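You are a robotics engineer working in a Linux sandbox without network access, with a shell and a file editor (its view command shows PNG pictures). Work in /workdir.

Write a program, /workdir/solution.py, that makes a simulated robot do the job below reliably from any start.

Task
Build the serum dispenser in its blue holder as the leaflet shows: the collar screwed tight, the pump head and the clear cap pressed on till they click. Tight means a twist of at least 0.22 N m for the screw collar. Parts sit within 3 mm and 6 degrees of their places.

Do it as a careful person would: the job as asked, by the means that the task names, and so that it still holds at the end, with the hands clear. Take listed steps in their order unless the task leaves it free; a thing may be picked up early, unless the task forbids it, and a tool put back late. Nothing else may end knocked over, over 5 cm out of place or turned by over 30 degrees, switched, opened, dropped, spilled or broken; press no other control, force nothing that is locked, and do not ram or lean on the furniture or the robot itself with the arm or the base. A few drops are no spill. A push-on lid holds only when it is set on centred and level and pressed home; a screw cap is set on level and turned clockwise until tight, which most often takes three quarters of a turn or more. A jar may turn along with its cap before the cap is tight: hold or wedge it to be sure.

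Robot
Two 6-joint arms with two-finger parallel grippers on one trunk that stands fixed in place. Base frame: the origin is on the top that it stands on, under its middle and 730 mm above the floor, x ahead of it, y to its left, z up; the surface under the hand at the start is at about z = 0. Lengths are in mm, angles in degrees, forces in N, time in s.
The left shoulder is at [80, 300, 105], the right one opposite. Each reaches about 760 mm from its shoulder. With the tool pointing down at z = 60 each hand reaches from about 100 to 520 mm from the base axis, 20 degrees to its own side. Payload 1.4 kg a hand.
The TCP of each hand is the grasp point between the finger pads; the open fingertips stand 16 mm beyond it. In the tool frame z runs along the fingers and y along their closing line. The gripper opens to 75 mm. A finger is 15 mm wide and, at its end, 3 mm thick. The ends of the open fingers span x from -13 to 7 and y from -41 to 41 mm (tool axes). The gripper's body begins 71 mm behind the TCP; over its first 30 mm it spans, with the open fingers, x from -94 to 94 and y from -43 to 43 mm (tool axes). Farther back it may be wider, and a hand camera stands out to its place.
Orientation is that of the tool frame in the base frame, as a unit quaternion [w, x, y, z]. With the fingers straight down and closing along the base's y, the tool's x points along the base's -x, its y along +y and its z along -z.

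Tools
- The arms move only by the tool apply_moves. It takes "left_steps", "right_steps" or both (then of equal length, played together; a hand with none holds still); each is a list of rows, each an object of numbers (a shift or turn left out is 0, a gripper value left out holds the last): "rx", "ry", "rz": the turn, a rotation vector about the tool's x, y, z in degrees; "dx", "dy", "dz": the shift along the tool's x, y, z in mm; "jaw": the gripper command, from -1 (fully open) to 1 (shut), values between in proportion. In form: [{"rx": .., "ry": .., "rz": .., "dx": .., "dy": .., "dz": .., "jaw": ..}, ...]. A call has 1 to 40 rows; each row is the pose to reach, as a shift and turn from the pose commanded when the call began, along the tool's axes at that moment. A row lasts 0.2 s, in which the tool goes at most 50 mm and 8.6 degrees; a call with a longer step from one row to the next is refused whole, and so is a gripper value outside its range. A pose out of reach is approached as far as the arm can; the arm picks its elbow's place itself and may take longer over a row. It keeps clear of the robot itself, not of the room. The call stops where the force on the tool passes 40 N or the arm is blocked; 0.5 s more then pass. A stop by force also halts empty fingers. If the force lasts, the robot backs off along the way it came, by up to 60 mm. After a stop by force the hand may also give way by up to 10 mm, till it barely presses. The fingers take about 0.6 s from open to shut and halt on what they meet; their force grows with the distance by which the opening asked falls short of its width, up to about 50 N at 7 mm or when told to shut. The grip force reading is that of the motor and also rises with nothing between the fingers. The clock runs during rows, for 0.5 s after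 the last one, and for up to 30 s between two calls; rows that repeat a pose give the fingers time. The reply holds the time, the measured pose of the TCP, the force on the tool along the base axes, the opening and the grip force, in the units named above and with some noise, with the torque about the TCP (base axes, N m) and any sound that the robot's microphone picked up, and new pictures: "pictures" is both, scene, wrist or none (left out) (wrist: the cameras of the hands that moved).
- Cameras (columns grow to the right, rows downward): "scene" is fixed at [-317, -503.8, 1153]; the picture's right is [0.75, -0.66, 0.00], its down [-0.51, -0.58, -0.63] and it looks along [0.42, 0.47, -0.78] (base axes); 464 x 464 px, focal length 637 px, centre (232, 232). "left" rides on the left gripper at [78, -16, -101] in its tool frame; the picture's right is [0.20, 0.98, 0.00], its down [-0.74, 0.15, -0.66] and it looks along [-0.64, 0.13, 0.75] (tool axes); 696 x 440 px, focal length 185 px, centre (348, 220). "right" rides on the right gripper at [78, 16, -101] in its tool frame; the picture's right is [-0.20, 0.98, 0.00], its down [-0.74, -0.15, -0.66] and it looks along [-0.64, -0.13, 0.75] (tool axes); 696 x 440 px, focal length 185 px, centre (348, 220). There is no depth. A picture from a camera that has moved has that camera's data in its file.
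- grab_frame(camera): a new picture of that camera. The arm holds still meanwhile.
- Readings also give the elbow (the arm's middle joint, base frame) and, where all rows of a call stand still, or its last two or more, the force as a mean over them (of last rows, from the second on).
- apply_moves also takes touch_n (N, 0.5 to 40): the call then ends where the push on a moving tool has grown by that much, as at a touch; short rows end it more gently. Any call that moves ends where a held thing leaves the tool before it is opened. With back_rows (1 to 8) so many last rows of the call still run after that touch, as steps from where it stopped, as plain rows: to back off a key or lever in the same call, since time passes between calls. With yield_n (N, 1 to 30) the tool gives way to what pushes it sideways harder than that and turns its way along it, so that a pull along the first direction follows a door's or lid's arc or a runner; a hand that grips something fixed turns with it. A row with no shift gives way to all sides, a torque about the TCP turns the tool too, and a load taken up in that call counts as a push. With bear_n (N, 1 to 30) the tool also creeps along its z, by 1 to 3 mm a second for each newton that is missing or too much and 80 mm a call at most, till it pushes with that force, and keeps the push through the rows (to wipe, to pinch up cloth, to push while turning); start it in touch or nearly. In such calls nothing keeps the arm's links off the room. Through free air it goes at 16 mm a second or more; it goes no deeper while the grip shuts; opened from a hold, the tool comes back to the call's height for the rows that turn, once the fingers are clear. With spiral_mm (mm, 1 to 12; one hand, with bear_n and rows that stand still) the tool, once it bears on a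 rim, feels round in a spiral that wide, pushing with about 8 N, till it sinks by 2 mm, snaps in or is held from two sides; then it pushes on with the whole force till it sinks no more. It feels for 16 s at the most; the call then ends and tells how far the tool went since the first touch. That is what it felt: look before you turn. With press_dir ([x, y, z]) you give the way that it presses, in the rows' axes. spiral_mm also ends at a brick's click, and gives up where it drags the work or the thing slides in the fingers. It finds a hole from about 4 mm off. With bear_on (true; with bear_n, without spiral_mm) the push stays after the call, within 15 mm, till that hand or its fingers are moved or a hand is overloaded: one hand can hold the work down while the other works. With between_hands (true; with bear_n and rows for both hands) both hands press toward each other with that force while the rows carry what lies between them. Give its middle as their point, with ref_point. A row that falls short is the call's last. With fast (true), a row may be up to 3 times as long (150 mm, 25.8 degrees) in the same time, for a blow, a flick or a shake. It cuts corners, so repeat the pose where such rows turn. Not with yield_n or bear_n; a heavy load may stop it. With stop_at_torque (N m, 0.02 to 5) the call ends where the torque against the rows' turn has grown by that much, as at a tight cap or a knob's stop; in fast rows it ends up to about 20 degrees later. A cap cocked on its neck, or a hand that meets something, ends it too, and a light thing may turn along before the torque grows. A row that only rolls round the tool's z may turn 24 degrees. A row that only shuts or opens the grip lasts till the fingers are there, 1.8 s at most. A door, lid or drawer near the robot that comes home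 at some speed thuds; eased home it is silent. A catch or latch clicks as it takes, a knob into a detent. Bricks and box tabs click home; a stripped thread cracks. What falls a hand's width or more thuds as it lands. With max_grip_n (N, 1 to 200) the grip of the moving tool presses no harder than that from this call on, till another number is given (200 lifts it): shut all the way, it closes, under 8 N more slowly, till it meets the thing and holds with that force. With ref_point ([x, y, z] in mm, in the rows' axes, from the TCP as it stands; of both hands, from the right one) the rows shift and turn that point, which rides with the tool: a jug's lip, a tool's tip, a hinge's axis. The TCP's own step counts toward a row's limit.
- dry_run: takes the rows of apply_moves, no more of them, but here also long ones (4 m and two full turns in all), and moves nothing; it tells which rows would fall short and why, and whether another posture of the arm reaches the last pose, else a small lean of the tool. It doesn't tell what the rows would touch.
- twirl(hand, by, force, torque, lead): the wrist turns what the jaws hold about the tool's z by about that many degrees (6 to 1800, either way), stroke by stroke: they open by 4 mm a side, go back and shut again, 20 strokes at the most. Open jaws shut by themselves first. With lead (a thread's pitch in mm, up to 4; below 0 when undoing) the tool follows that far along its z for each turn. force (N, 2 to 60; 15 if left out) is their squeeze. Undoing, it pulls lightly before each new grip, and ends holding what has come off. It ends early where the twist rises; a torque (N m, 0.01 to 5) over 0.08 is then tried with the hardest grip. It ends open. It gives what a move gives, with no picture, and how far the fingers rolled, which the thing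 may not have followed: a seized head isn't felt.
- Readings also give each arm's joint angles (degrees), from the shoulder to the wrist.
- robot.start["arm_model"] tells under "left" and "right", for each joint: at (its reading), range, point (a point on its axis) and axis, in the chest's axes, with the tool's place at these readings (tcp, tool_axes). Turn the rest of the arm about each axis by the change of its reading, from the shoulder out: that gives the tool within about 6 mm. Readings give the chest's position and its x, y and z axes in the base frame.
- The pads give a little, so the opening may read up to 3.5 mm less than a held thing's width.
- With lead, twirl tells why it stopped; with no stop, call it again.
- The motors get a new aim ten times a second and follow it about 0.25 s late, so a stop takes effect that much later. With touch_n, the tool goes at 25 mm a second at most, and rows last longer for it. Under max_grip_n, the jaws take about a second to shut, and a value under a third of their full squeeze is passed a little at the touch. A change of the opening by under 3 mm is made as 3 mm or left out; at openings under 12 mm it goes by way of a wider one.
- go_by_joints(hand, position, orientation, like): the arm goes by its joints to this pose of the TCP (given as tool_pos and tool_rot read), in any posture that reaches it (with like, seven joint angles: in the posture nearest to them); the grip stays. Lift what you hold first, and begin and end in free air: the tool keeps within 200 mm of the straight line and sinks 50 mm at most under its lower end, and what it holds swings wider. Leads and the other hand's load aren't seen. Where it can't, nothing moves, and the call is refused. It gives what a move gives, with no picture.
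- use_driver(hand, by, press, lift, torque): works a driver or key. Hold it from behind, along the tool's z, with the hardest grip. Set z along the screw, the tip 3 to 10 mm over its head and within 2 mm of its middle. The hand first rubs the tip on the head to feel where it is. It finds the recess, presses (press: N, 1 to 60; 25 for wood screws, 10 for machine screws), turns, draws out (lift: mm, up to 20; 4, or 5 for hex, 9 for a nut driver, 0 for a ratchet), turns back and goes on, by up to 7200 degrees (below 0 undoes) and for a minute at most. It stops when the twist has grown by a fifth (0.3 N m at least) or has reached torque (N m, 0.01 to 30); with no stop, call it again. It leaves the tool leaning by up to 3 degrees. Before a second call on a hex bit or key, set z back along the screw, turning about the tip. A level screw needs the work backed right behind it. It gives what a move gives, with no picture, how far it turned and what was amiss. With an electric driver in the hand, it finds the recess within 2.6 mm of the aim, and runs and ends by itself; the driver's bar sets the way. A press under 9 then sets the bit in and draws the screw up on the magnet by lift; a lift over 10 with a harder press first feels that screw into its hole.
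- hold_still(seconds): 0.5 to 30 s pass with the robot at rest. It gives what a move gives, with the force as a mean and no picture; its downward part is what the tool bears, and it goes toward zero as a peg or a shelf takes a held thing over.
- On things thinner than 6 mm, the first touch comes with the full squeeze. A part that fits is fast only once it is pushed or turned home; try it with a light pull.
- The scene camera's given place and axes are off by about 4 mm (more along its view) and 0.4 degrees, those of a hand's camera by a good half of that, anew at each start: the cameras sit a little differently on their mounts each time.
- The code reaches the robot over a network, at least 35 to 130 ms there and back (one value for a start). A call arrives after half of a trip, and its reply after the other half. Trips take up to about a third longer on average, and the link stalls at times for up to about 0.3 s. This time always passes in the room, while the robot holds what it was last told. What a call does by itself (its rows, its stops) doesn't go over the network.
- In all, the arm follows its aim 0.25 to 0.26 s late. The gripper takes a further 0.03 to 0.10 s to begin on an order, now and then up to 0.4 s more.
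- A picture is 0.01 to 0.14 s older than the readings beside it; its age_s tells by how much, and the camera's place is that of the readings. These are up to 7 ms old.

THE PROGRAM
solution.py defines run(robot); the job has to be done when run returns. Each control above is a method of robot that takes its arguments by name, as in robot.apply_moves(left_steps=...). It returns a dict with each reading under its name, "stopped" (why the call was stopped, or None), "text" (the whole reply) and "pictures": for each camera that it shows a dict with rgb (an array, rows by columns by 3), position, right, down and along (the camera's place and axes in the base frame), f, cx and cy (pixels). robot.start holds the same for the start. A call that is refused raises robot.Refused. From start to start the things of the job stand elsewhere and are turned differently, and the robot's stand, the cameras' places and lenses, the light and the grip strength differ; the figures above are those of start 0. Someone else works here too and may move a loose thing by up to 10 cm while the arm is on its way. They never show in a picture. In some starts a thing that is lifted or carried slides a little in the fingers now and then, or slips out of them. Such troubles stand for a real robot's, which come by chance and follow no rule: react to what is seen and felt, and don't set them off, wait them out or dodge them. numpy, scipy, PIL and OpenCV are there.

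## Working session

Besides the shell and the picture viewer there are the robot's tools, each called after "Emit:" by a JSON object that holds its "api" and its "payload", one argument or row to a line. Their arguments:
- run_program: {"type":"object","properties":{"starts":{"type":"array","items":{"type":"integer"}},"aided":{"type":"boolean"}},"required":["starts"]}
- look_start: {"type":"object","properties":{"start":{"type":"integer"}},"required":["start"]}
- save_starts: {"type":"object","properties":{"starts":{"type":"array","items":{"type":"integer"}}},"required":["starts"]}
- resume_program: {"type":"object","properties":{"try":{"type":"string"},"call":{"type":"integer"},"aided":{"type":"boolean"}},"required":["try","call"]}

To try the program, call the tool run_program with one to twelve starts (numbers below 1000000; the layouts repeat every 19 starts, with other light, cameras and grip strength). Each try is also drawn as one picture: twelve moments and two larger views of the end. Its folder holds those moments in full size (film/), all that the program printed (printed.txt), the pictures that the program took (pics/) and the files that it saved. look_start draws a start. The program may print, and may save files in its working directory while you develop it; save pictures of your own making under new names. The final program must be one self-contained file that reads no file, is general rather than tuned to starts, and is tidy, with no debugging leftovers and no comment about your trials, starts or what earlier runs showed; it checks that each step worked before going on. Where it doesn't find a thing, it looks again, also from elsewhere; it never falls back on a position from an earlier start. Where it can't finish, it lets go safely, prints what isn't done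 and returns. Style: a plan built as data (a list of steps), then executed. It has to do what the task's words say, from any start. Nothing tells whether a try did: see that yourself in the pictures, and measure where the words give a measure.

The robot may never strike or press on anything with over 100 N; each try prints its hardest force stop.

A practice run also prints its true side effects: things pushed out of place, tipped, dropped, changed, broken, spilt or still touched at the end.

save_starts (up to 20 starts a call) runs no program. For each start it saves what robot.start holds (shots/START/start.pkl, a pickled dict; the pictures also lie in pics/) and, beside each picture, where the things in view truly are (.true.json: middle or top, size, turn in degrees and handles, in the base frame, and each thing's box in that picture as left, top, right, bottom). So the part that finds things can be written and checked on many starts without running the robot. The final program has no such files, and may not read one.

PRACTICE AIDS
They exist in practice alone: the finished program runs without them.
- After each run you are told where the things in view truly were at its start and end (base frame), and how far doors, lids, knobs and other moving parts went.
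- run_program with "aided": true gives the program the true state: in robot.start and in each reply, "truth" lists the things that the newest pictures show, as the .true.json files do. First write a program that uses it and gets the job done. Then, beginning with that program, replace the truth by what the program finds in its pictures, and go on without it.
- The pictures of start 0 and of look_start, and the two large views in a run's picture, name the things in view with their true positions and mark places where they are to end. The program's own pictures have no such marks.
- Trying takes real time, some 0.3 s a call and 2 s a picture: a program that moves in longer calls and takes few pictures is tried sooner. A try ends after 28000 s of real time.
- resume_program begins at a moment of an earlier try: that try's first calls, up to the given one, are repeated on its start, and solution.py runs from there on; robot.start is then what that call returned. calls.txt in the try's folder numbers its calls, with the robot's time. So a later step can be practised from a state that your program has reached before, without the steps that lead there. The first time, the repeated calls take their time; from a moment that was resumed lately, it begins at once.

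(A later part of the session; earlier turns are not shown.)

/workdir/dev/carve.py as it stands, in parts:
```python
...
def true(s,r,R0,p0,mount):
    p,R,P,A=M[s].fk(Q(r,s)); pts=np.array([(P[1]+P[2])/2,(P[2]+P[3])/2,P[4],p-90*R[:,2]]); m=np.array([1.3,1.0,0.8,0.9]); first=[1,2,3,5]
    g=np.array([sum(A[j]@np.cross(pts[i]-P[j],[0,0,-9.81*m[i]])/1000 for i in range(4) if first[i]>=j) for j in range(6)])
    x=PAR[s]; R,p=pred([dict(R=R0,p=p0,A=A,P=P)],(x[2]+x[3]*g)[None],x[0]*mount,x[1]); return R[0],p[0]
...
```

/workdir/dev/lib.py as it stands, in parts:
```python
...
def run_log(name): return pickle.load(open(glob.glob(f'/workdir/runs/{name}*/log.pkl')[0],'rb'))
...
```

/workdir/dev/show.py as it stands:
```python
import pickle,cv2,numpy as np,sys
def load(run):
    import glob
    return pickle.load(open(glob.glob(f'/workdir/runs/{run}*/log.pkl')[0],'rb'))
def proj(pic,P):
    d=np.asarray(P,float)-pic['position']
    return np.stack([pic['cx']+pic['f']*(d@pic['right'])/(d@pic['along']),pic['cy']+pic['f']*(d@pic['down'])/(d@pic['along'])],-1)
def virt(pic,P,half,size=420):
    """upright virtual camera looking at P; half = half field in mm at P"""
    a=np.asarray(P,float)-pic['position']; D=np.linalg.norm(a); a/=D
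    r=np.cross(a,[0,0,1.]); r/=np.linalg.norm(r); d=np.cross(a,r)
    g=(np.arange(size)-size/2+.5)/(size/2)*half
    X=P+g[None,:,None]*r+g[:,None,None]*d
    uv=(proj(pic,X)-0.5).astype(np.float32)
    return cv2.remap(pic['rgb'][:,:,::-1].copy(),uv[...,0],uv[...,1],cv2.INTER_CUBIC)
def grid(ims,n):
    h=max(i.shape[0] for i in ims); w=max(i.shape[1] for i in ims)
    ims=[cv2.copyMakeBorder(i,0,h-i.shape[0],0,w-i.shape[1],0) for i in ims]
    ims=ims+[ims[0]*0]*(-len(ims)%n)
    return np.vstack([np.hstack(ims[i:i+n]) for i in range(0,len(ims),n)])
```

```bash
cd /workdir && cat dev/hook.py dev/d3.py dev/lib.py dev/k5.py dev/t10.py dev/t11.py
```

```text
import pickle,glob,json,copy,time as _time
class Log:
    def __init__(s,robot,base=0):
        s._r=robot; s.start=robot.start; s.Refused=robot.Refused; s.log=[('start',{},robot.start)]; s.base=base
    def __getattr__(s,n):
        f=getattr(s._r,n)
        def g(**kw):
            r=f(**kw); s.log.append((n,kw,r)); return r
        return g
    @property
    def n(s): return s.base+len(s.log)-1
    def save(s): pickle.dump(s.log,open('log.pkl','wb'))
np.set_printoptions(precision=2,suppress=True,linewidth=170)
_CL=('Bench','Arm','View','Thing','Sighting','Part','Job','Fit','Hand')
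class _P(pickle.Pickler):
    def persistent_id(s,o):
        if type(o).__name__ in ('Log','Tape','Fake'): return ('robot',)
        if isinstance(o,Shape): return ('shape',o.name)
        if isinstance(o,type) and o.__name__ in _CL: return ('cls',o.__name__)
        if isinstance(o,np.ndarray) and o.shape[:2] in((440,696),(464,464)) and id(o) not in s.keep: return ('none',)
class _U(pickle.Unpickler):
    def find_class(s,m,n):
        return globals()[n] if n in _CL else super().find_class(m,n)
    def persistent_load(s,p):
        if p[0]=='none': return None
        if p[0]=='cls': return globals()[p[1]]
        return s.robot if p[0]=='robot' else next(v for v in globals().values() if isinstance(v,Shape) and v.name==p[1])
def dump(b,name):
    with open(name,'wb') as f:
        p=_P(f); p.keep={id(v.rgb) for v in getattr(b,'bench',b).views[-2:]}; p.dump(b)
def undump(name,robot):
    u=_U(open(name,'rb')); u.robot=robot; b=u.load()
    for v in getattr(b,'bench',b).views: v.__dict__.pop('tones',None); v.__dict__.pop('hidden',None)
    return b
class Tape:
    """plays logged replies back"""
    def __init__(s,L): s.L=L; s.k=0; s.start=L[0][2]
    def __getattr__(s,n):
        def g(**kw):
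            s.k+=1; assert s.L[s.k][0]==n,(s.k,n,s.L[s.k][0]); return s.L[s.k][2]
        return g
def draw(v,things,c=None,half=None,size=300,others=(),text=''):
    C=things[0].middle if c is None else np.asarray(c,float); half=half or max(things[0].shape.height*.7,things[0].shape.radius*1.2)+6
    a=C-v.eye; D=np.linalg.norm(a); a=a/D; r=unit(np.cross(a,UP)); d=np.cross(a,r); g=(np.arange(size)-size/2+.5)/(size/2)*half
    im=sample(np.ascontiguousarray(v.rgb[:,:,::-1]),v.pixels(C+g[None,:,None]*r+g[:,None,None]*d),cv2.INTER_CUBIC).copy()
    for t,col in zip(things,[(0,255,0),(0,255,255),(255,255,0),(255,0,255)]*3):
        P=v.trace(t,list(things)+list(others))[0]-v.eye; uv=np.c_[P@r,P@d]/(P@a)[:,None]*D/half*size/2+size/2-.5
        for u in uv: cv2.circle(im,(int(u[0]*16),int(u[1]*16)),13,col,-1,cv2.LINE_AA,4)
    cv2.putText(im,text,(3,14),0,.45,(0,0,0),3); cv2.putText(im,text,(3,14),0,.45,(0,255,255),1)
    return im
def sheet(ims,n,name):
    ims=ims+[ims[0]*0]*(-len(ims)%n); cv2.imwrite(name,np.vstack([np.hstack(ims[i:i+n]) for i in range(0,len(ims),n)]))
IM=[]
def st(arm,goal,tag):
    r=arm.reply; m=arm.pose[:3,3]-goal[:3,3]
    print(f"{robot_.n:3d} {tag:8s} off",m.round(1),"rot",round(float(np.linalg.norm(turn_of(arm.pose[:3,:3]@goal[:3,:3].T))),1),'F',arm.force,'w',arm.width,r[arm.side+'_grasp_force'],r['stopped'] or '',note(r))
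def note(r):
    x={k:v for k,v in r.items() if not k.startswith(('left','right','chest')) and k not in('stopped','text','t','pictures','truth')}
    return x or ''
def lower(arm,goal,step,log=True,limit=6,foot=None):
    load=0; bias=shift(*(arm.aim[:2,3]-arm.pose[:2,3]))
    for k in range(80):
        left=arm.pose[2,3]-goal[2,3]
        if left<0.6 or load>=limit: break
        aim=shift(z=max(left-step,0))@goal; arm.lean(bias@aim,load,2)
        if log: st(arm,aim,f'ld{load:4.1f}'+(f' foot {(arm.pose@arm.grip)[2,3]:6.1f}' if arm.held else f' tip {(arm.pose@shift(2,0,16))[2,3]:6.1f}'))
        load=float(np.clip(load+0.65*(arm.pose[2,3]-aim[2,3]),0,limit))
        if arm.reply['stopped']: break
    return left
def relax(arm): arm.lean(arm.pose,0,3); st(arm,arm.pose,'relax')
def short(r): print('   ',[l for l in r['text'].split('\n') if not l.startswith(('left_','right_','chest','t:'))])
def held_fit(b,arm,v,spread=(0.3,2,1,1.5,0.5,1.0)):
    th=Thing(arm.held,v.tool@arm.grip); f=fit([v],[th],v.tool@shift(2,0,8),spread,b.things); g=inv(v.tool)@f.motion@th.pose
    print('    held',twist_of(g@inv(arm.grip)),round(f.match,2),f.count); arm.grip=g; return th.moved(f.motion)
def pick(b,part):
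    sh=part.shape; th=b.loose[sh]; base=[t for t in b.things if t.shape is part.base][0]; seat=Thing(sh,base.pose@shift(z=part.seated_at))
    arm,pitch,take,put=plan_grasp(b,part,th,seat); print('==',sh.name,arm.side,pitch,take,put)
    arm.opening=part.opening; U=shift(z=part.hover)@part.hand_at(th.at,take,pitch); travel(b,arm,U); st(arm,U,'hover'); arm.settle(U); st(arm,U,'settle')
    v=b.look(arm); f=fit([v],[th],th.pose,[0,0,2 if sh.symmetry else 0,2,2,0],b.things); print('    see',twist_of(inv(th.pose)@f.motion@th.pose),round(f.match,2),f.count); th.pose=f.motion@th.pose; IM.append(draw(v,[th],half=50,text='hover'))
    G=part.hand_at(th.at,take,pitch); lower(arm,G,10,False); arm.settle(G); st(arm,G,'at')
    arm.set_jaw(0,part.squeeze,7); st(arm,G,'shut'); del b.loose[sh]
    v=b.look(arm); f=fit([v],[th],th.pose,[0,0,3 if sh.symmetry else 0,2,2,0],b.things); print('    see',twist_of(inv(th.pose)@f.motion@th.pose),round(f.match,2),f.count); th.pose=f.motion@th.pose
    arm.held=sh; arm.grip=inv(v.tool)@th.pose; print('    axis in tool',carry(arm.grip,np.array([[0,0,part.hold_at]]))[0]); IM.append(draw(v,[th],half=50,text='shut'))
    arm.move(shift(z=20)@arm.pose,10); v=b.look(arm); IM.append(draw(v,[held_fit(b,arm,v)],half=50,text='lift'))
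    return arm,pitch,put,seat
def align(b,part,arm,pitch,put,seat,gap=6):
    sh=part.shape; up=part.enters_at-part.seated_at
    def goal(h):
        yaw=put+bearing((inv(hand_pose(np.zeros(3),0,pitch))@np.eye(4))[:3,0])*0+bearing((hand_pose(np.zeros(3),0,pitch)@arm.grip)[:3,0])
        if sh.symmetry: yaw=yaw+wrap(bearing(seat.pose[:3,0])-yaw,sh.symmetry)
        return upright(seat.at+h*UP,yaw)@inv(arm.grip)
    travel(b,arm,goal(up+12)); st(arm,goal(up+12),'over')
    for i in range(2):
        arm.settle(goal(up+gap),0.4); st(arm,goal(up+gap),'settle'); v=b.look(arm); th=held_fit(b,arm,v)
        for t in [b.holder]+b.stack[-3:]:
            f=fit([v],[t],t.pose,[0,0,0,1,1,0],b.things+[th]); print('    base',t.shape.name,(f.motion@t.pose)[:2,3]-t.at[:2],round(f.match,2),f.count)
    IM.append(draw(v,[th,b.holder]+b.stack,c=th.at,half=50,text='aligned'))
    arm.settle(goal(up+gap),0.4)
    return goal
def inspect(b,arm,sh,seat,text='after'):
    v=b.look(arm); t=seat
    best=max((fit([v],[t.moved(shift(z=dz))],t.pose,[1,1,2 if sh.symmetry else 0,.3,.3,3],[x for x in b.things if x is not t]),dz) if 0 else (lambda f:(f.match,dz,f))(fit([v],[t.moved(shift(z=dz))],shift(z=dz)@t.pose,[.5,.5,2 if sh.symmetry else 0,.3,.3,3],[x for x in b.things if x is not t])) for dz in (-6,-3,0,3,6))
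    t=t.moved(best[2].motion@shift(z=best[1])); print('    seated',twist_of(inv(b.holder.pose)@t.pose),round(best[0],2),best[2].count); IM.append(draw(v,[t,b.holder]+b.stack,c=t.at+UP*sh.height*.8,half=50,text=text)); return t
def put_in(b,part,arm,pitch,put,seat,step=5):
    goal=align(b,part,arm,pitch,put,seat); G=goal(part.released_at-part.seated_at); ok=lower(arm,G,step)
    arm.held=None; arm.set_jaw(part.opening); st(arm,G,'open'); arm.move(shift(z=part.hover)@arm.pose,10); st(arm,G,'up')
    t=inspect(b,arm,part.shape,seat); b.stack.append(t)
def begin(robot,name,n):
    global robot_
    robot_=robot=Log(robot,n); b=undump(name,robot); b.views=b.views[-2:]
    for a in b.arms: a.order=getattr(a,'order',a.q); a.push=getattr(a,'push',0)
    for a in b.arms:
        q=a.q; a.take(robot.start)
        if np.abs(q-a.q).max()>1: a.order=a.q
    return robot,b
def end(robot,b):
    robot.save()
    if IM: sheet(IM,5,'/workdir/dev/v.png')
def run(robot):
    robot,b=begin(robot,'/workdir/runs/025_start0/ck_543.pkl',543)
    try:
        part=PARTS[CAP]
        arm,pitch,put,seat=pick(b,part); goal=align(b,part,arm,pitch,put,seat,4); dump(b,f'ck_{robot.n}.pkl')
        lower(arm,goal(12),8,False)
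        lower(arm,goal(-4),3.5,limit=28); v=b.look(arm); IM.append(draw(v,[held_fit(b,arm,v,(.3,2,1,1.5,.5,3))],half=50,text='down')); relax(arm); print((arm.pose@arm.grip)[:3,3])
        arm.held=None; arm.set_jaw(part.opening); arm.move(shift(z=35)@arm.pose,10)
        b.stack.append(inspect(b,arm,part.shape,seat))
        dump(b,f'ck_{robot.n}.pkl')
    finally: end(robot,b)
"""loads src/*.py into this namespace + replay helpers"""
import sys,glob,pickle,json,time
sys.path.insert(0,'/workdir/dev')
for _f in sorted(glob.glob('/workdir/src/[a-y]_*.py')): exec(compile(open(_f).read(),_f,'exec'))
from show import grid as tile, virt
np.set_printoptions(precision=2,suppress=True,linewidth=190)
class Fake:
    def __init__(s,start): s.start=start
def survey_log(s): return pickle.load(open(f"/workdir/runs/{'009' if s<10 else '010'}_start{s}/log.pkl",'rb'))
def run_log(name): return pickle.load(open(glob.glob(f'/workdir/runs/{name}*/log.pkl')[0],'rb'))
def replay(L):
    rb=Fake(L[0][2]); arms={s:Arm(rb,s) for s in ('left','right')}; V=[]; T={}
    for k,(n,kw,r) in enumerate(L):
        if 'left_tool_pos' in r:
            for a in arms.values(): a.take(r)
        for c,p in (r.get('pictures') or {}).items():
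            if c!='scene': v=View(arms[c],p); v.k=k; V.append(v)
        tr=r.get('truth') or []
        for t in tr: T[t['name']]=t
    return arms,V,T
NAMES={'square outer case':CASE,'serum cartridge':CARTRIDGE,'pump insert':INSERT,'return spring':SPRING,'screw collar':COLLAR,'pump head':HEAD,'clear cap':CAP}
from lib import *
run,a,b=sys.argv[1],int(sys.argv[2]),int(sys.argv[3]); side=sys.argv[4] if len(sys.argv)>4 else 'left'
L=run_log(run)
for k,(n,kw,r) in list(enumerate(L))[a:b]:
    if n=='apply_moves' and side+'_steps' in kw: s=kw[side+'_steps'][-1]; print(k,np.array([s[x] for x in ('rx','ry','rz','dx','dy','dz')]),r[side+'_tool_pos'],r[side+'_contact_force'],r['stopped'])
    else: print(k,n)
from t1 import *
exec(open('/workdir/dev/hook.py').read())
for s in map(int,sys.argv[1:]):
    L=survey_log(s); arms,V,T=replay(L); b=Bench(Fake(L[0][2])); b.arms=list(arms.values()); b.sweep=lambda *a:0
    ring=[v for v in V if v.k==0 or (abs(np.hypot(*(v.tool[:2,3]-v.arm.foot[:2]))-205)<10 and abs(v.tool[2,3]-180)<12 and bearing(v.tool[:3,3]-v.arm.foot)*v.arm.outward<50)]
    b.views=list(ring); b.circle_holder=lambda a:b.views.extend(v for v in V if v.arm is a and v not in ring)
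    t0=time.time(); b.survey([CASE,CARTRIDGE,COLLAR,HEAD,CAP,INSERT,SPRING])
    G=upright([*HOLD[s],0])@inv(b.holder.pose)
    print(s,len(ring),[round(float(np.linalg.norm((G@b.loose[sh].pose)[:2,3]-T[n]['centre'][:2])),1) if sh in b.loose else None for n,sh in NAMES.items()],b.holder.at[:2]-HOLD[s],len(b.sightings),round(time.time()-t0))
    del b.sweep,b.circle_holder; b.robot=None
    for a in b.arms: a.robot=None
    b.views=b.views[:0]; b.sightings=[]; dump(b,f'bench_{s}.pkl')
from t1 import *
exec(open('/workdir/dev/hook.py').read())
for s in map(int,sys.argv[1:]):
    b=undump(f'bench_{s}.pkl',None); out=f'{s:2d}'; t0=time.time()
    for a in b.arms: a.q=a.solve(ring_pose(a,25*a.outward))[0]
    for sh,part in PARTS.items():
        th=b.loose[sh]; base=[t for t in b.things if t.shape is part.base][0]; seat=Thing(sh,base.pose@shift(z=part.seated_at))
        try: arm,pitch,take,put=plan_grasp(b,part,th,seat)
        except Failed as e: out+=' | FAIL'; b.stack.append(seat); del b.loose[sh]; continue
        G=part.hand_at(th.at,take,pitch); U=shift(z=part.hover)@G; Hv=shift(z=part.enters_at-part.seated_at+10)@part.hand_at(seat.at,put,pitch)
        c=clearance(b,np.array([G,U]),hand_balls(arm,part.opening),[th]).min(); m=arm.solve(np.array([G,U,Hv]))[1].min()
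        arm.opening=part.opening; r1=route(b,arm,U); arm.q=arm.solve(U)[0]; arm.held=sh; arm.grip=inv(G)@th.pose; arm.width=part.width; del b.loose[sh]
        r2=route(b,arm,Hv); P=np.concatenate([arm.path(y,10,x) for x,y in zip([U]+r2,r2)])
        c2=clearance(b,P,np.r_[hand_balls(arm,part.width),part_balls(sh,arm.grip)]).min(); arm.q=arm.solve(Hv)[0]; arm.held=None; b.stack.append(seat)
        out+=f' | {arm.side[0]} p{pitch:2.0f} y{wrap(take-bearing(th.at-arm.foot)):3.0f},{wrap(put-bearing(seat.at-arm.foot)):3.0f} c{c:2.0f},{c2:2.0f} m{m:2.0f} {len(r1)}{len(r2)}'
    print(out,round(time.time()-t0))
```

View /workdir/dev/v.png

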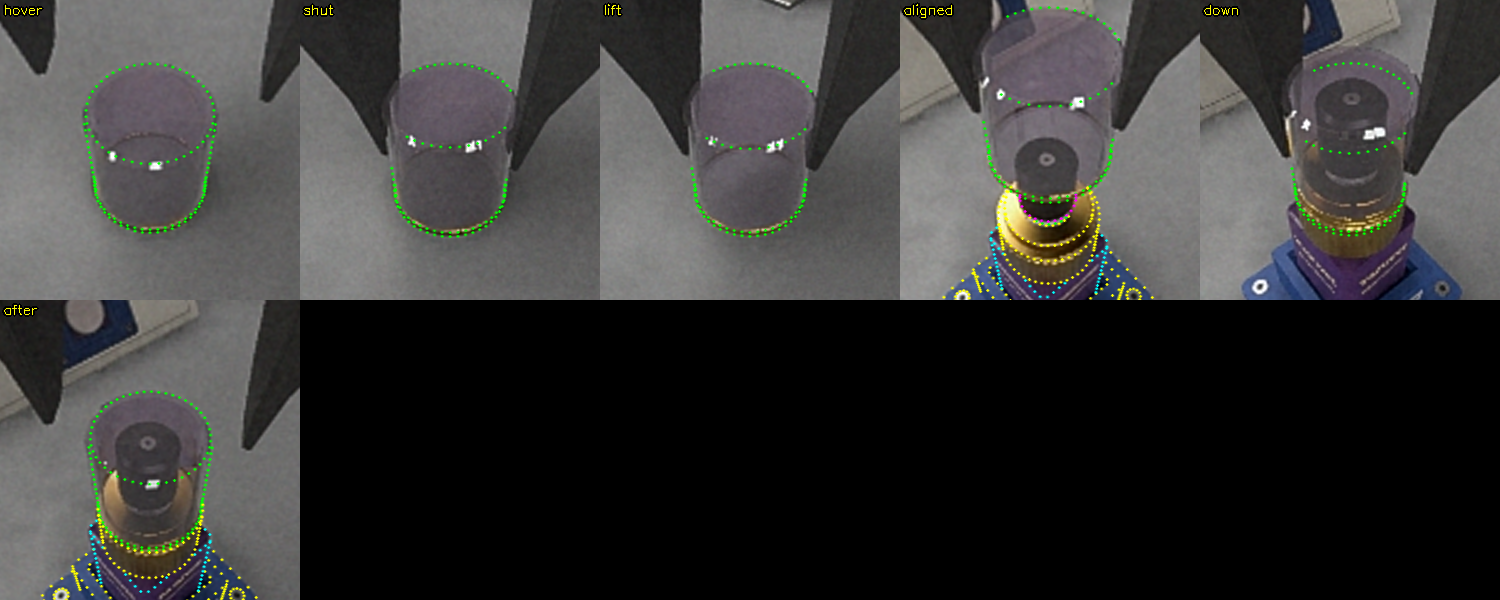

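View /workdir/start0/pics/000_scene.png

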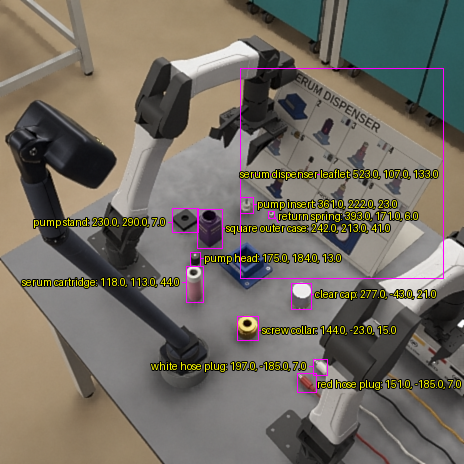

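```bash
cd /workdir && cat runs/026_start0/printed.txt; ls runs/026_start0 runs/026_start0/film; cat runs/021_start0/printed.txt | tail -60; python3 -c "
import json;d=json.load(open('shots/0/pics/000_scene.true.json'));print(json.dumps(d)[:3500])"
```

```text
== cap left 10.0 -57.31822141779462 -46.480965784035334
547 hover    off [-0.1  0.1 -4.9] rot 0.5 F [ 0.7 -1.6  0.7] w 57.8 0.1  
553 settle   off [-0.9  0.8 -2.2] rot 0.6 F [-2.7  3.5 -1.9] w 57.8 0.0  
    see [ 0.    0.    0.   -0.12 -0.41  0.  ] 0.76 126
564 at       off [ 0.6 -0.2  0.6] rot 0.4 F [-0.3  0.1 -0.4] w 57.8 0.0  
565 shut     off [-0.1 -0.3  1.4] rot 0.2 F [-0.9 -0.8  0.4] w 39.8 13.6  
    see [ 0.    0.    0.    0.3  -0.91  0.  ] 0.75 89
    axis in tool [1.58 0.68 4.73]
    held [-0.04 -0.88  0.08  0.85 -0.11 -1.2 ] 0.82 89
572 over     off [ 0.2 -0.5  0.7] rot 0.3 F [ 0.2 -0.1 -1.2] w 39.8 13.4  
578 settle   off [ 0.1 -1.1  0.3] rot 0.2 F [ 0.9 -1.   0.3] w 39.8 14.1  
    held [ 0.13 -0.29 -0.23  0.07 -0.16 -0.05] 0.72 90
    base holder [-0.07 -0.1 ] 0.92 171
    base collar [0.41 0.07] 0.78 115
    base spring [0. 0.] 0.0 0
    base pump head [0.63 0.16] 0.91 19
584 settle   off [ 0.1 -0.   0.3] rot 0.3 F [ 0.3 -0.8 -0.5] w 39.8 13.5  
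    held [ 0.12 -0.04 -0.19 -0.14 -0.01  0.13] 0.75 90
    base holder [-0.24  0.22] 0.88 173
    base collar [0.24 0.33] 0.77 115
    base spring [0. 0.] 0.0 0
    base pump head [0.39 0.44] 0.98 18
590 ld 0.0 foot  114.0 off [-0.5  0.1  0.4] rot 0.4 F [ 0.5 -0.3  0.6] w 39.8 13.4  
591 ld 0.3 foot  113.6 off [-0.8  0.2  3.1] rot 0.7 F [ 1.3 -0.5  3.8] w 39.8 13.2  
592 ld 2.3 foot  113.7 off [-0.9 -0.2  3.6] rot 0.8 F [ 0.7 -0.6  4.9] w 39.8 13.2  
593 ld 4.6 foot  113.4 off [-0.4  0.   3.2] rot 1.0 F [-1.4 -0.1  5.1] w 39.8 13.5  
594 ld 6.7 foot  113.5 off [-0.1  0.   3.6] rot 0.9 F [ 0.1 -1.2  9.7] w 39.8 13.6  
595 ld 9.1 foot  113.5 off [-0.1  0.   3.5] rot 0.7 F [-1.  -0.7  9.1] w 39.8 13.5  
596 ld11.3 foot  112.8 off [ 0.  -0.2  2.7] rot 0.7 F [-1.  -2.  12.8] w 39.8 14.7  
597 ld13.1 foot  102.0 off [-0.   1.5 -7.3] rot 1.1 F [ 0.6 -0.6  7.8] w 39.7 13.3  {'heard': 'snap'}
    held [-0.2  -2.55  0.39 -0.41  0.38 -0.69] 0.43 61
599 relax    off [0. 0. 0.] rot 0.0 F [-1.9  1.4 -0.7] w 39.6 12.8  
[245.47 107.38 101.94]
    seated [  0.04  -0.38   1.18  -0.84   0.06 107.05] 0.61 126
runs/026_start0:
calls.txt
ck_585.pkl
ck_602.pkl
film
film.png
log.pkl
pics
printed.txt
solution.py

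runs/026_start0/film:
00_717s.png
01_717s.png
02_755s.png
03_755s.png
04_755s.png
05_755s.png
06_795s.png
07_795s.png
08_795s.png
09_795s.png
10_802s.png
11_802s.png
418 665 z 104.5 lag6 -0.38 yawlag 0.65 Tz 0.04 off [1.  0.4] [ 1. -2.  3.] 40.7 
419 670 z 104.3 lag6 -0.86 yawlag 0.89 Tz 0.05 off [0.  0.1] [-1.  2. -0.] 40.7 
420 675 z 104.2 lag6 -0.60 yawlag 0.72 Tz 0.07 off [0.5 0. ] [ 1. -1.  3.] 40.7 
421 680 z 104.2 lag6 -0.74 yawlag 0.90 Tz 0.08 off [0.8 0.1] [ 1. -1.  4.] 40.7 
422 685 z 104.1 lag6 -0.57 yawlag 0.83 Tz 0.09 off [0.9 0.4] [-0. -0.  3.] 40.7 
423 690 z 104.4 lag6 -0.73 yawlag 0.85 Tz 0.05 off [ 0.7 -0.4] [ 2. -2.  4.] 40.7 
424 695 z 104.2 lag6 -0.82 yawlag 0.97 Tz 0.06 off [ 0.7 -0.2] [-1.  0.  2.] 40.7 
425 700 z 104.3 lag6 -0.68 yawlag 0.80 Tz 0.0 off [ 0.6 -0.3] [0. 0. 2.] 40.7 
426 705 z 104.2 lag6 -0.70 yawlag 0.83 Tz 0.13 off [ 0.6 -0.3] [-2.  1.  0.] 40.7 
427 710 z 104.0 lag6 -0.82 yawlag 0.86 Tz 0.08 off [ 0.7 -0.4] [-0. -0.  2.] 40.7 
428 715 z 103.9 lag6 -0.74 yawlag 0.85 Tz 0.06 off [ 0.8 -0.2] [ 1. -0.  3.] 40.7 
429 720 z 103.9 lag6 -0.88 yawlag 1.02 Tz 0.12 off [0.9 0. ] [-1. -0.  1.] 40.7 
430 725 z 103.9 lag6 -1.12 yawlag 1.20 Tz 0.09 off [ 0.7 -0.3] [0. 1. 0.] 40.7 
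431 730 z 103.8 lag6 -1.47 yawlag 1.53 Tz 0.12 off [ 0.5 -0.6] [ 1. -0.  4.] 40.7 
432 735 z 103.8 lag6 -1.73 yawlag 1.81 Tz 0.16 off [ 0.5 -0.7] [ 1. -1.  3.] 40.7 
433 740 z 103.4 lag6 -1.72 yawlag 2.07 Tz 0.31 off [ 1.6 -0.6] [ 1. -3.  6.] 40.6 
434 745 z 103.5 lag6 -2.29 yawlag 2.61 Tz 0.32 off [ 1.  -1.1] [ 1. -1.  2.] 40.0 
435 750 z 103.5 lag6 -3.90 yawlag 4.33 Tz 0.52 off [ 1.  -1.4] [ 0. -1.  3.] 40.0 
    seated [ 1.06  0.09  1.18 -0.48 -0.19 82.16] 0.76 138
{"time_s": 0.0, "things": [{"name": "square outer case", "centre": [242.0, 213.0, 41.0], "size": [40.0, 40.0, 82.0], "yaw": -89.0, "tilt": 0, "foot_top_z": [0.0, 82.0], "box": [197, 209, 222, 248]}, {"name": "serum cartridge", "centre": [118.0, 113.0, 44.0], "size": [30.0, 30.0, 88.0], "yaw": 7.0, "tilt": 0, "foot_top_z": [0.0, 88.0], "box": [186, 266, 203, 302]}, {"name": "pump insert", "centre": [361.0, 222.0, 23.0], "size": [29.0, 29.0, 46.0], "yaw": 62.0, "tilt": 0, "foot_top_z": [0.0, 46.0], "box": [240, 197, 253, 213]}, {"name": "return spring", "centre": [393.0, 171.0, 6.0], "size": [12.0, 12.0, 12.0], "yaw": -150.0, "tilt": 0, "foot_top_z": [0.0, 12.0], "box": [268, 211, 274, 218]}, {"name": "screw collar", "centre": [144.0, -23.0, 15.0], "size": [42.0, 42.0, 31.0], "yaw": -16.0, "tilt": 0, "foot_top_z": [0.0, 31.0], "box": [237, 316, 258, 340]}, {"name": "pump head", "centre": [175.0, 184.0, 13.0], "size": [22.0, 22.0, 25.0], "yaw": 78.0, "tilt": 0, "foot_top_z": [0.0, 25.0], "box": [190, 252, 200, 266]}, {"name": "clear cap", "centre": [277.0, -43.0, 21.0], "size": [40.0, 40.0, 42.0], "yaw": 34.0, "tilt": 0, "foot_top_z": [0.0, 42.0], "box": [291, 283, 311, 309]}, {"name": "yellow hose plug", "centre": [289.0, -185.0, 7.0], "size": [15.0, 15.0, 45.0], "yaw": 180.0, "tilt": 90, "foot_top_z": [-1.0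, 16.0]}, {"name": "black hose plug", "centre": [243.0, -185.0, 7.0], "size": [15.0, 15.0, 45.0], "yaw": 180.0, "tilt": 90, "foot_top_z": [-1.0, 16.0]}, {"name": "white hose plug", "centre": [197.0, -185.0, 7.0], "size": [15.0, 15.0, 45.0], "yaw": 180.0, "tilt": 90, "foot_top_z": [-1.0, 16.0], "box": [313, 359, 327, 375]}, {"name": "pump stand", "centre": [230.0, 290.0, 7.0], "size": [44.0, 44.0, 14.0], "yaw": -90.0, "tilt": 0, "foot_top_z": [0.0, 14.0], "box": [172, 208, 198, 232]}, {"name": "red hose plug", "centre": [151.0, -185.0, 7.0], "size": [15.0, 15.0, 45.0], "yaw": 180.0, "tilt": 90, "foot_top_z": [-1.0, 16.0], "box": [297, 373, 316, 392]}, {"name": "serum dispenser leaflet", "centre": [523.0, 107.0, 133.0], "size": [420.0, 193.0, 265.0], "yaw": -89.0, "tilt": 0, "foot_top_z": [0.0, 265.0], "box": [240, 68, 443, 278]}, {"name": "hose chart", "centre": [547.0, -550.0, 114.0], "size": [300.0, 145.0, 227.0], "yaw": -90.0, "tilt": 0, "foot_top_z": [0.0, 227.0]}]}
```

```bash
cd /workdir/dev && cat > q.py <<'E'
from lib import *
L=run_log('026')
for n,kw,r in L:
    if n=='grab_frame': print(r.keys()); print(r['text']); break
for n,kw,r in L:
    if 'heard' in r: print(r['text'])
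L=run_log('023')
for n,kw,r in L:
    if 'spiral_mm' in kw: print({k:v for k,v in kw.items()}); print(r['text'])
E
python3 q.py; sed -n '/^def run/,$p' ../runs/021_start0/solution.py; sed -n '/^def run/,$p' ../runs/015_start0/solution.py
```

```text
dict_keys(['stopped', 'text', 'taken', 'pictures'])
taken
t: 796.9
left_tool_pos: [246.2, 93.6, 136.1]
left_tool_rot: [0.071, 0.41, 0.908, -0.04]
left_contact_force: [0.6, -0.6, 7.8]
left_ft_torque: [0.02, 0.06, -0.03]
left_gripper_width: 39.7
left_grasp_force: 13.3
left_joint angles: [47.5, 2.3, 0.0, 98.8, 69.6, 89.0, -1.0]
left_elbow: [80.9, 277.0, 369.1]
right_tool_pos: [249.8, -384.9, 183.5]
right_tool_rot: [0.092, 0.211, 0.973, -0.021]
right_contact_force: [-0.4, -1.2, 0.9]
right_ft_torque: [0.01, 0.0, 0.0]
right_gripper_width: 75.0
right_grasp_force: 0.1
right_joint angles: [-24.0, -12.6, 0.0, 101.4, 80.4, 90.3, 0.6]
right_elbow: [26.2, -285.0, 362.9]
left joints allow a turn about the tool's z of: [120.0, -120.0]
chest position: [-0.1, 0.1, 105.0]
chest axes: [[1.0, 0.0, 0.0001], [0.0, 1.0, 0.0], [-0.0001, 0.0, 1.0]]
heard: snap
{'left_steps': [{'rx': 1.3776419050525548e-15, 'ry': 1.7240686536711978e-15, 'rz': 5.366553629581878e-16, 'dx': -2.842170943040401e-14, 'dy': 2.842170943040401e-14, 'dz': 0.0, 'jaw': 1.0}, {'rx': 1.3776419050525548e-15, 'ry': 1.7240686536711978e-15, 'rz': 5.366553629581878e-16, 'dx': -2.842170943040401e-14, 'dy': 2.842170943040401e-14, 'dz': 0.0, 'jaw': 1.0}, {'rx': 1.3776419050525548e-15, 'ry': 1.7240686536711978e-15, 'rz': 5.366553629581878e-16, 'dx': -2.842170943040401e-14, 'dy': 2.842170943040401e-14, 'dz': 0.0, 'jaw': 1.0}, {'rx': 1.3776419050525548e-15, 'ry': 1.7240686536711978e-15, 'rz': 5.366553629581878e-16, 'dx': -2.842170943040401e-14, 'dy': 2.842170943040401e-14, 'dz': 0.0, 'jaw':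 1.0}, {'rx': 1.3776419050525548e-15, 'ry': 1.7240686536711978e-15, 'rz': 5.366553629581878e-16, 'dx': -2.842170943040401e-14, 'dy': 2.842170943040401e-14, 'dz': 0.0, 'jaw': 1.0}], 'bear_n': 4, 'spiral_mm': 3, 'press_dir': [0.3619948883191362, -0.009887299648486966, 0.9321276426200853]}
t: 666.7
left_tool_pos: [250.2, 89.0, 137.6]
left_tool_rot: [0.205, 0.398, 0.89, -0.092]
left_contact_force: [0.1, -0.2, -0.4]
left_mean force: [-0.32, 0.24, 6.13]
left_ft_torque: [0.0, 0.05, 0.0]
left_gripper_width: 10.8
left_grasp_force: 14.0
left_joint angles: [48.0, -11.6, 0.0, 113.3, 52.5, 89.9, -0.2]
left_elbow: [37.8, 325.0, 364.0]
right_tool_pos: [249.8, -384.9, 183.5]
right_tool_rot: [0.092, 0.211, 0.973, -0.022]
right_contact_force: [0.7, 0.8, -0.5]
right_mean force: [0.05, 0.05, 0.03]
right_ft_torque: [0.01, 0.01, 0.03]
right_gripper_width: 75.0
right_grasp_force: 0.1
right_joint angles: [-23.9, -12.6, 0.0, 101.4, 80.4, 90.3, 0.6]
right_elbow: [26.2, -285.0, 362.9]
left joints allow a turn about the tool's z of: [120.0, -120.0]
the left tool went since the first touch: [3.0, 0.1, -19.1]
chest position: [-0.1, 0.1, 105.0]
chest axes: [[1.0, 0.0, 0.0], [0.0, 1.0, 0.0], [0.0, 0.0, 1.0]]
stopped in row 5 (left hand): it sank and bears again, or is held from two sides; the commanded pose is now the measured one
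def run(robot):
    robot,b=begin(robot,'/workdir/runs/019_start0/ck_280.pkl',408)
    try:
        part=PARTS[COLLAR]; arm=b.arms[0]; total=660; arm.set_jaw(54)
        ax=b.stack[0].at; about=lambda a: upright(ax,a)@shift(*-ax)
        yaw=bearing(ax-arm.foot); tight=False
        H=lambda a: part.hand_at(ax+72*UP,yaw+a,5)
        for stroke in range(3):
            a=60; arm.move(H(a)); arm.settle(H(a)); arm.set_jaw(0,25,7); home=arm.pose
            while a>-60:
                a-=5; total+=5; g=about(a-60)@home; g=shift(z=arm.pose[2,3]-g[2,3])@g; arm.lean(g,4,2)
                lag=(arm.order-arm.q); T=arm.reply['left_ft_torque']
                print(robot.n,total,'z %.1f'%arm.pose[2,3],'lag6 %.2f'%lag[5],'yawlag %.2f'%turn_of(arm.pose[:3,:3]@g[:3,:3].T)[2],'Tz',T[2],'off',(arm.pose[:2,3]-g[:2,3]).round(1),arm.force.round(0),arm.width,note(arm.reply))
                if T[2]>0.4: tight=True; break
            arm.lean(arm.pose,0,2); arm.set_jaw(54)
            if tight: break
        v=b.look(arm); IM.append(draw(v,[Thing(COLLAR,v.tool@arm.grip)],half=50))
        arm.held=None; arm.move(shift(z=part.hover)@arm.pose,10)
        b.stack.append(inspect(b,arm,COLLAR,Thing(COLLAR,b.stack[0].pose@shift(z=72))))
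        dump(b,f'ck_{robot.n}.pkl')
    finally: end(robot,b)
def run(robot):
    robot,b=begin(robot,'/workdir/runs/013_start0/ck_144.pkl',144)
    try:
        arm=b.arms[0]; c=b.stack[-1]; print(c.at)
        arm.move(shift(z=25)@arm.pose,10)
        yaw=bearing(c.at-arm.foot)
        def G(z): return hand_pose(c.at*[1,1,0]+z*UP,yaw,0)@shift(-2.5,0,-16)
        arm.opening=19
        arm.move(G(114),10); arm.settle(G(114)); st(arm,G(114),'over')
        v=b.look(arm); IM.append(draw(v,[c,b.holder]+b.stack,c=c.at+UP*88,half=60,text='over'))
        for f in (10,20,28):
            r=arm.play([np.eye(4)]*10,bear_n=f); st(arm,G(114),f'bear{f}'); print(r['text'] if f==10 else [l for l in r['text'].split('\n') if not l.startswith(('left_','right_','chest'))])
        print(r.keys())
        r=arm.play([np.eye(4)]*3); st(arm,G(114),'still')
        v=b.look(arm); IM.append(draw(v,[c,b.holder]+b.stack,c=c.at+UP*88,half=60,text='pressed'))
        arm.move(G(150),10); st(arm,G(150),'up')
        b.stack.pop(); t=inspect(b,arm,CARTRIDGE,c.moved(shift(z=-4))); b.stack.append(t)
        dump(b,f'ck_{robot.n}.pkl')
    finally: end(robot,b)
```

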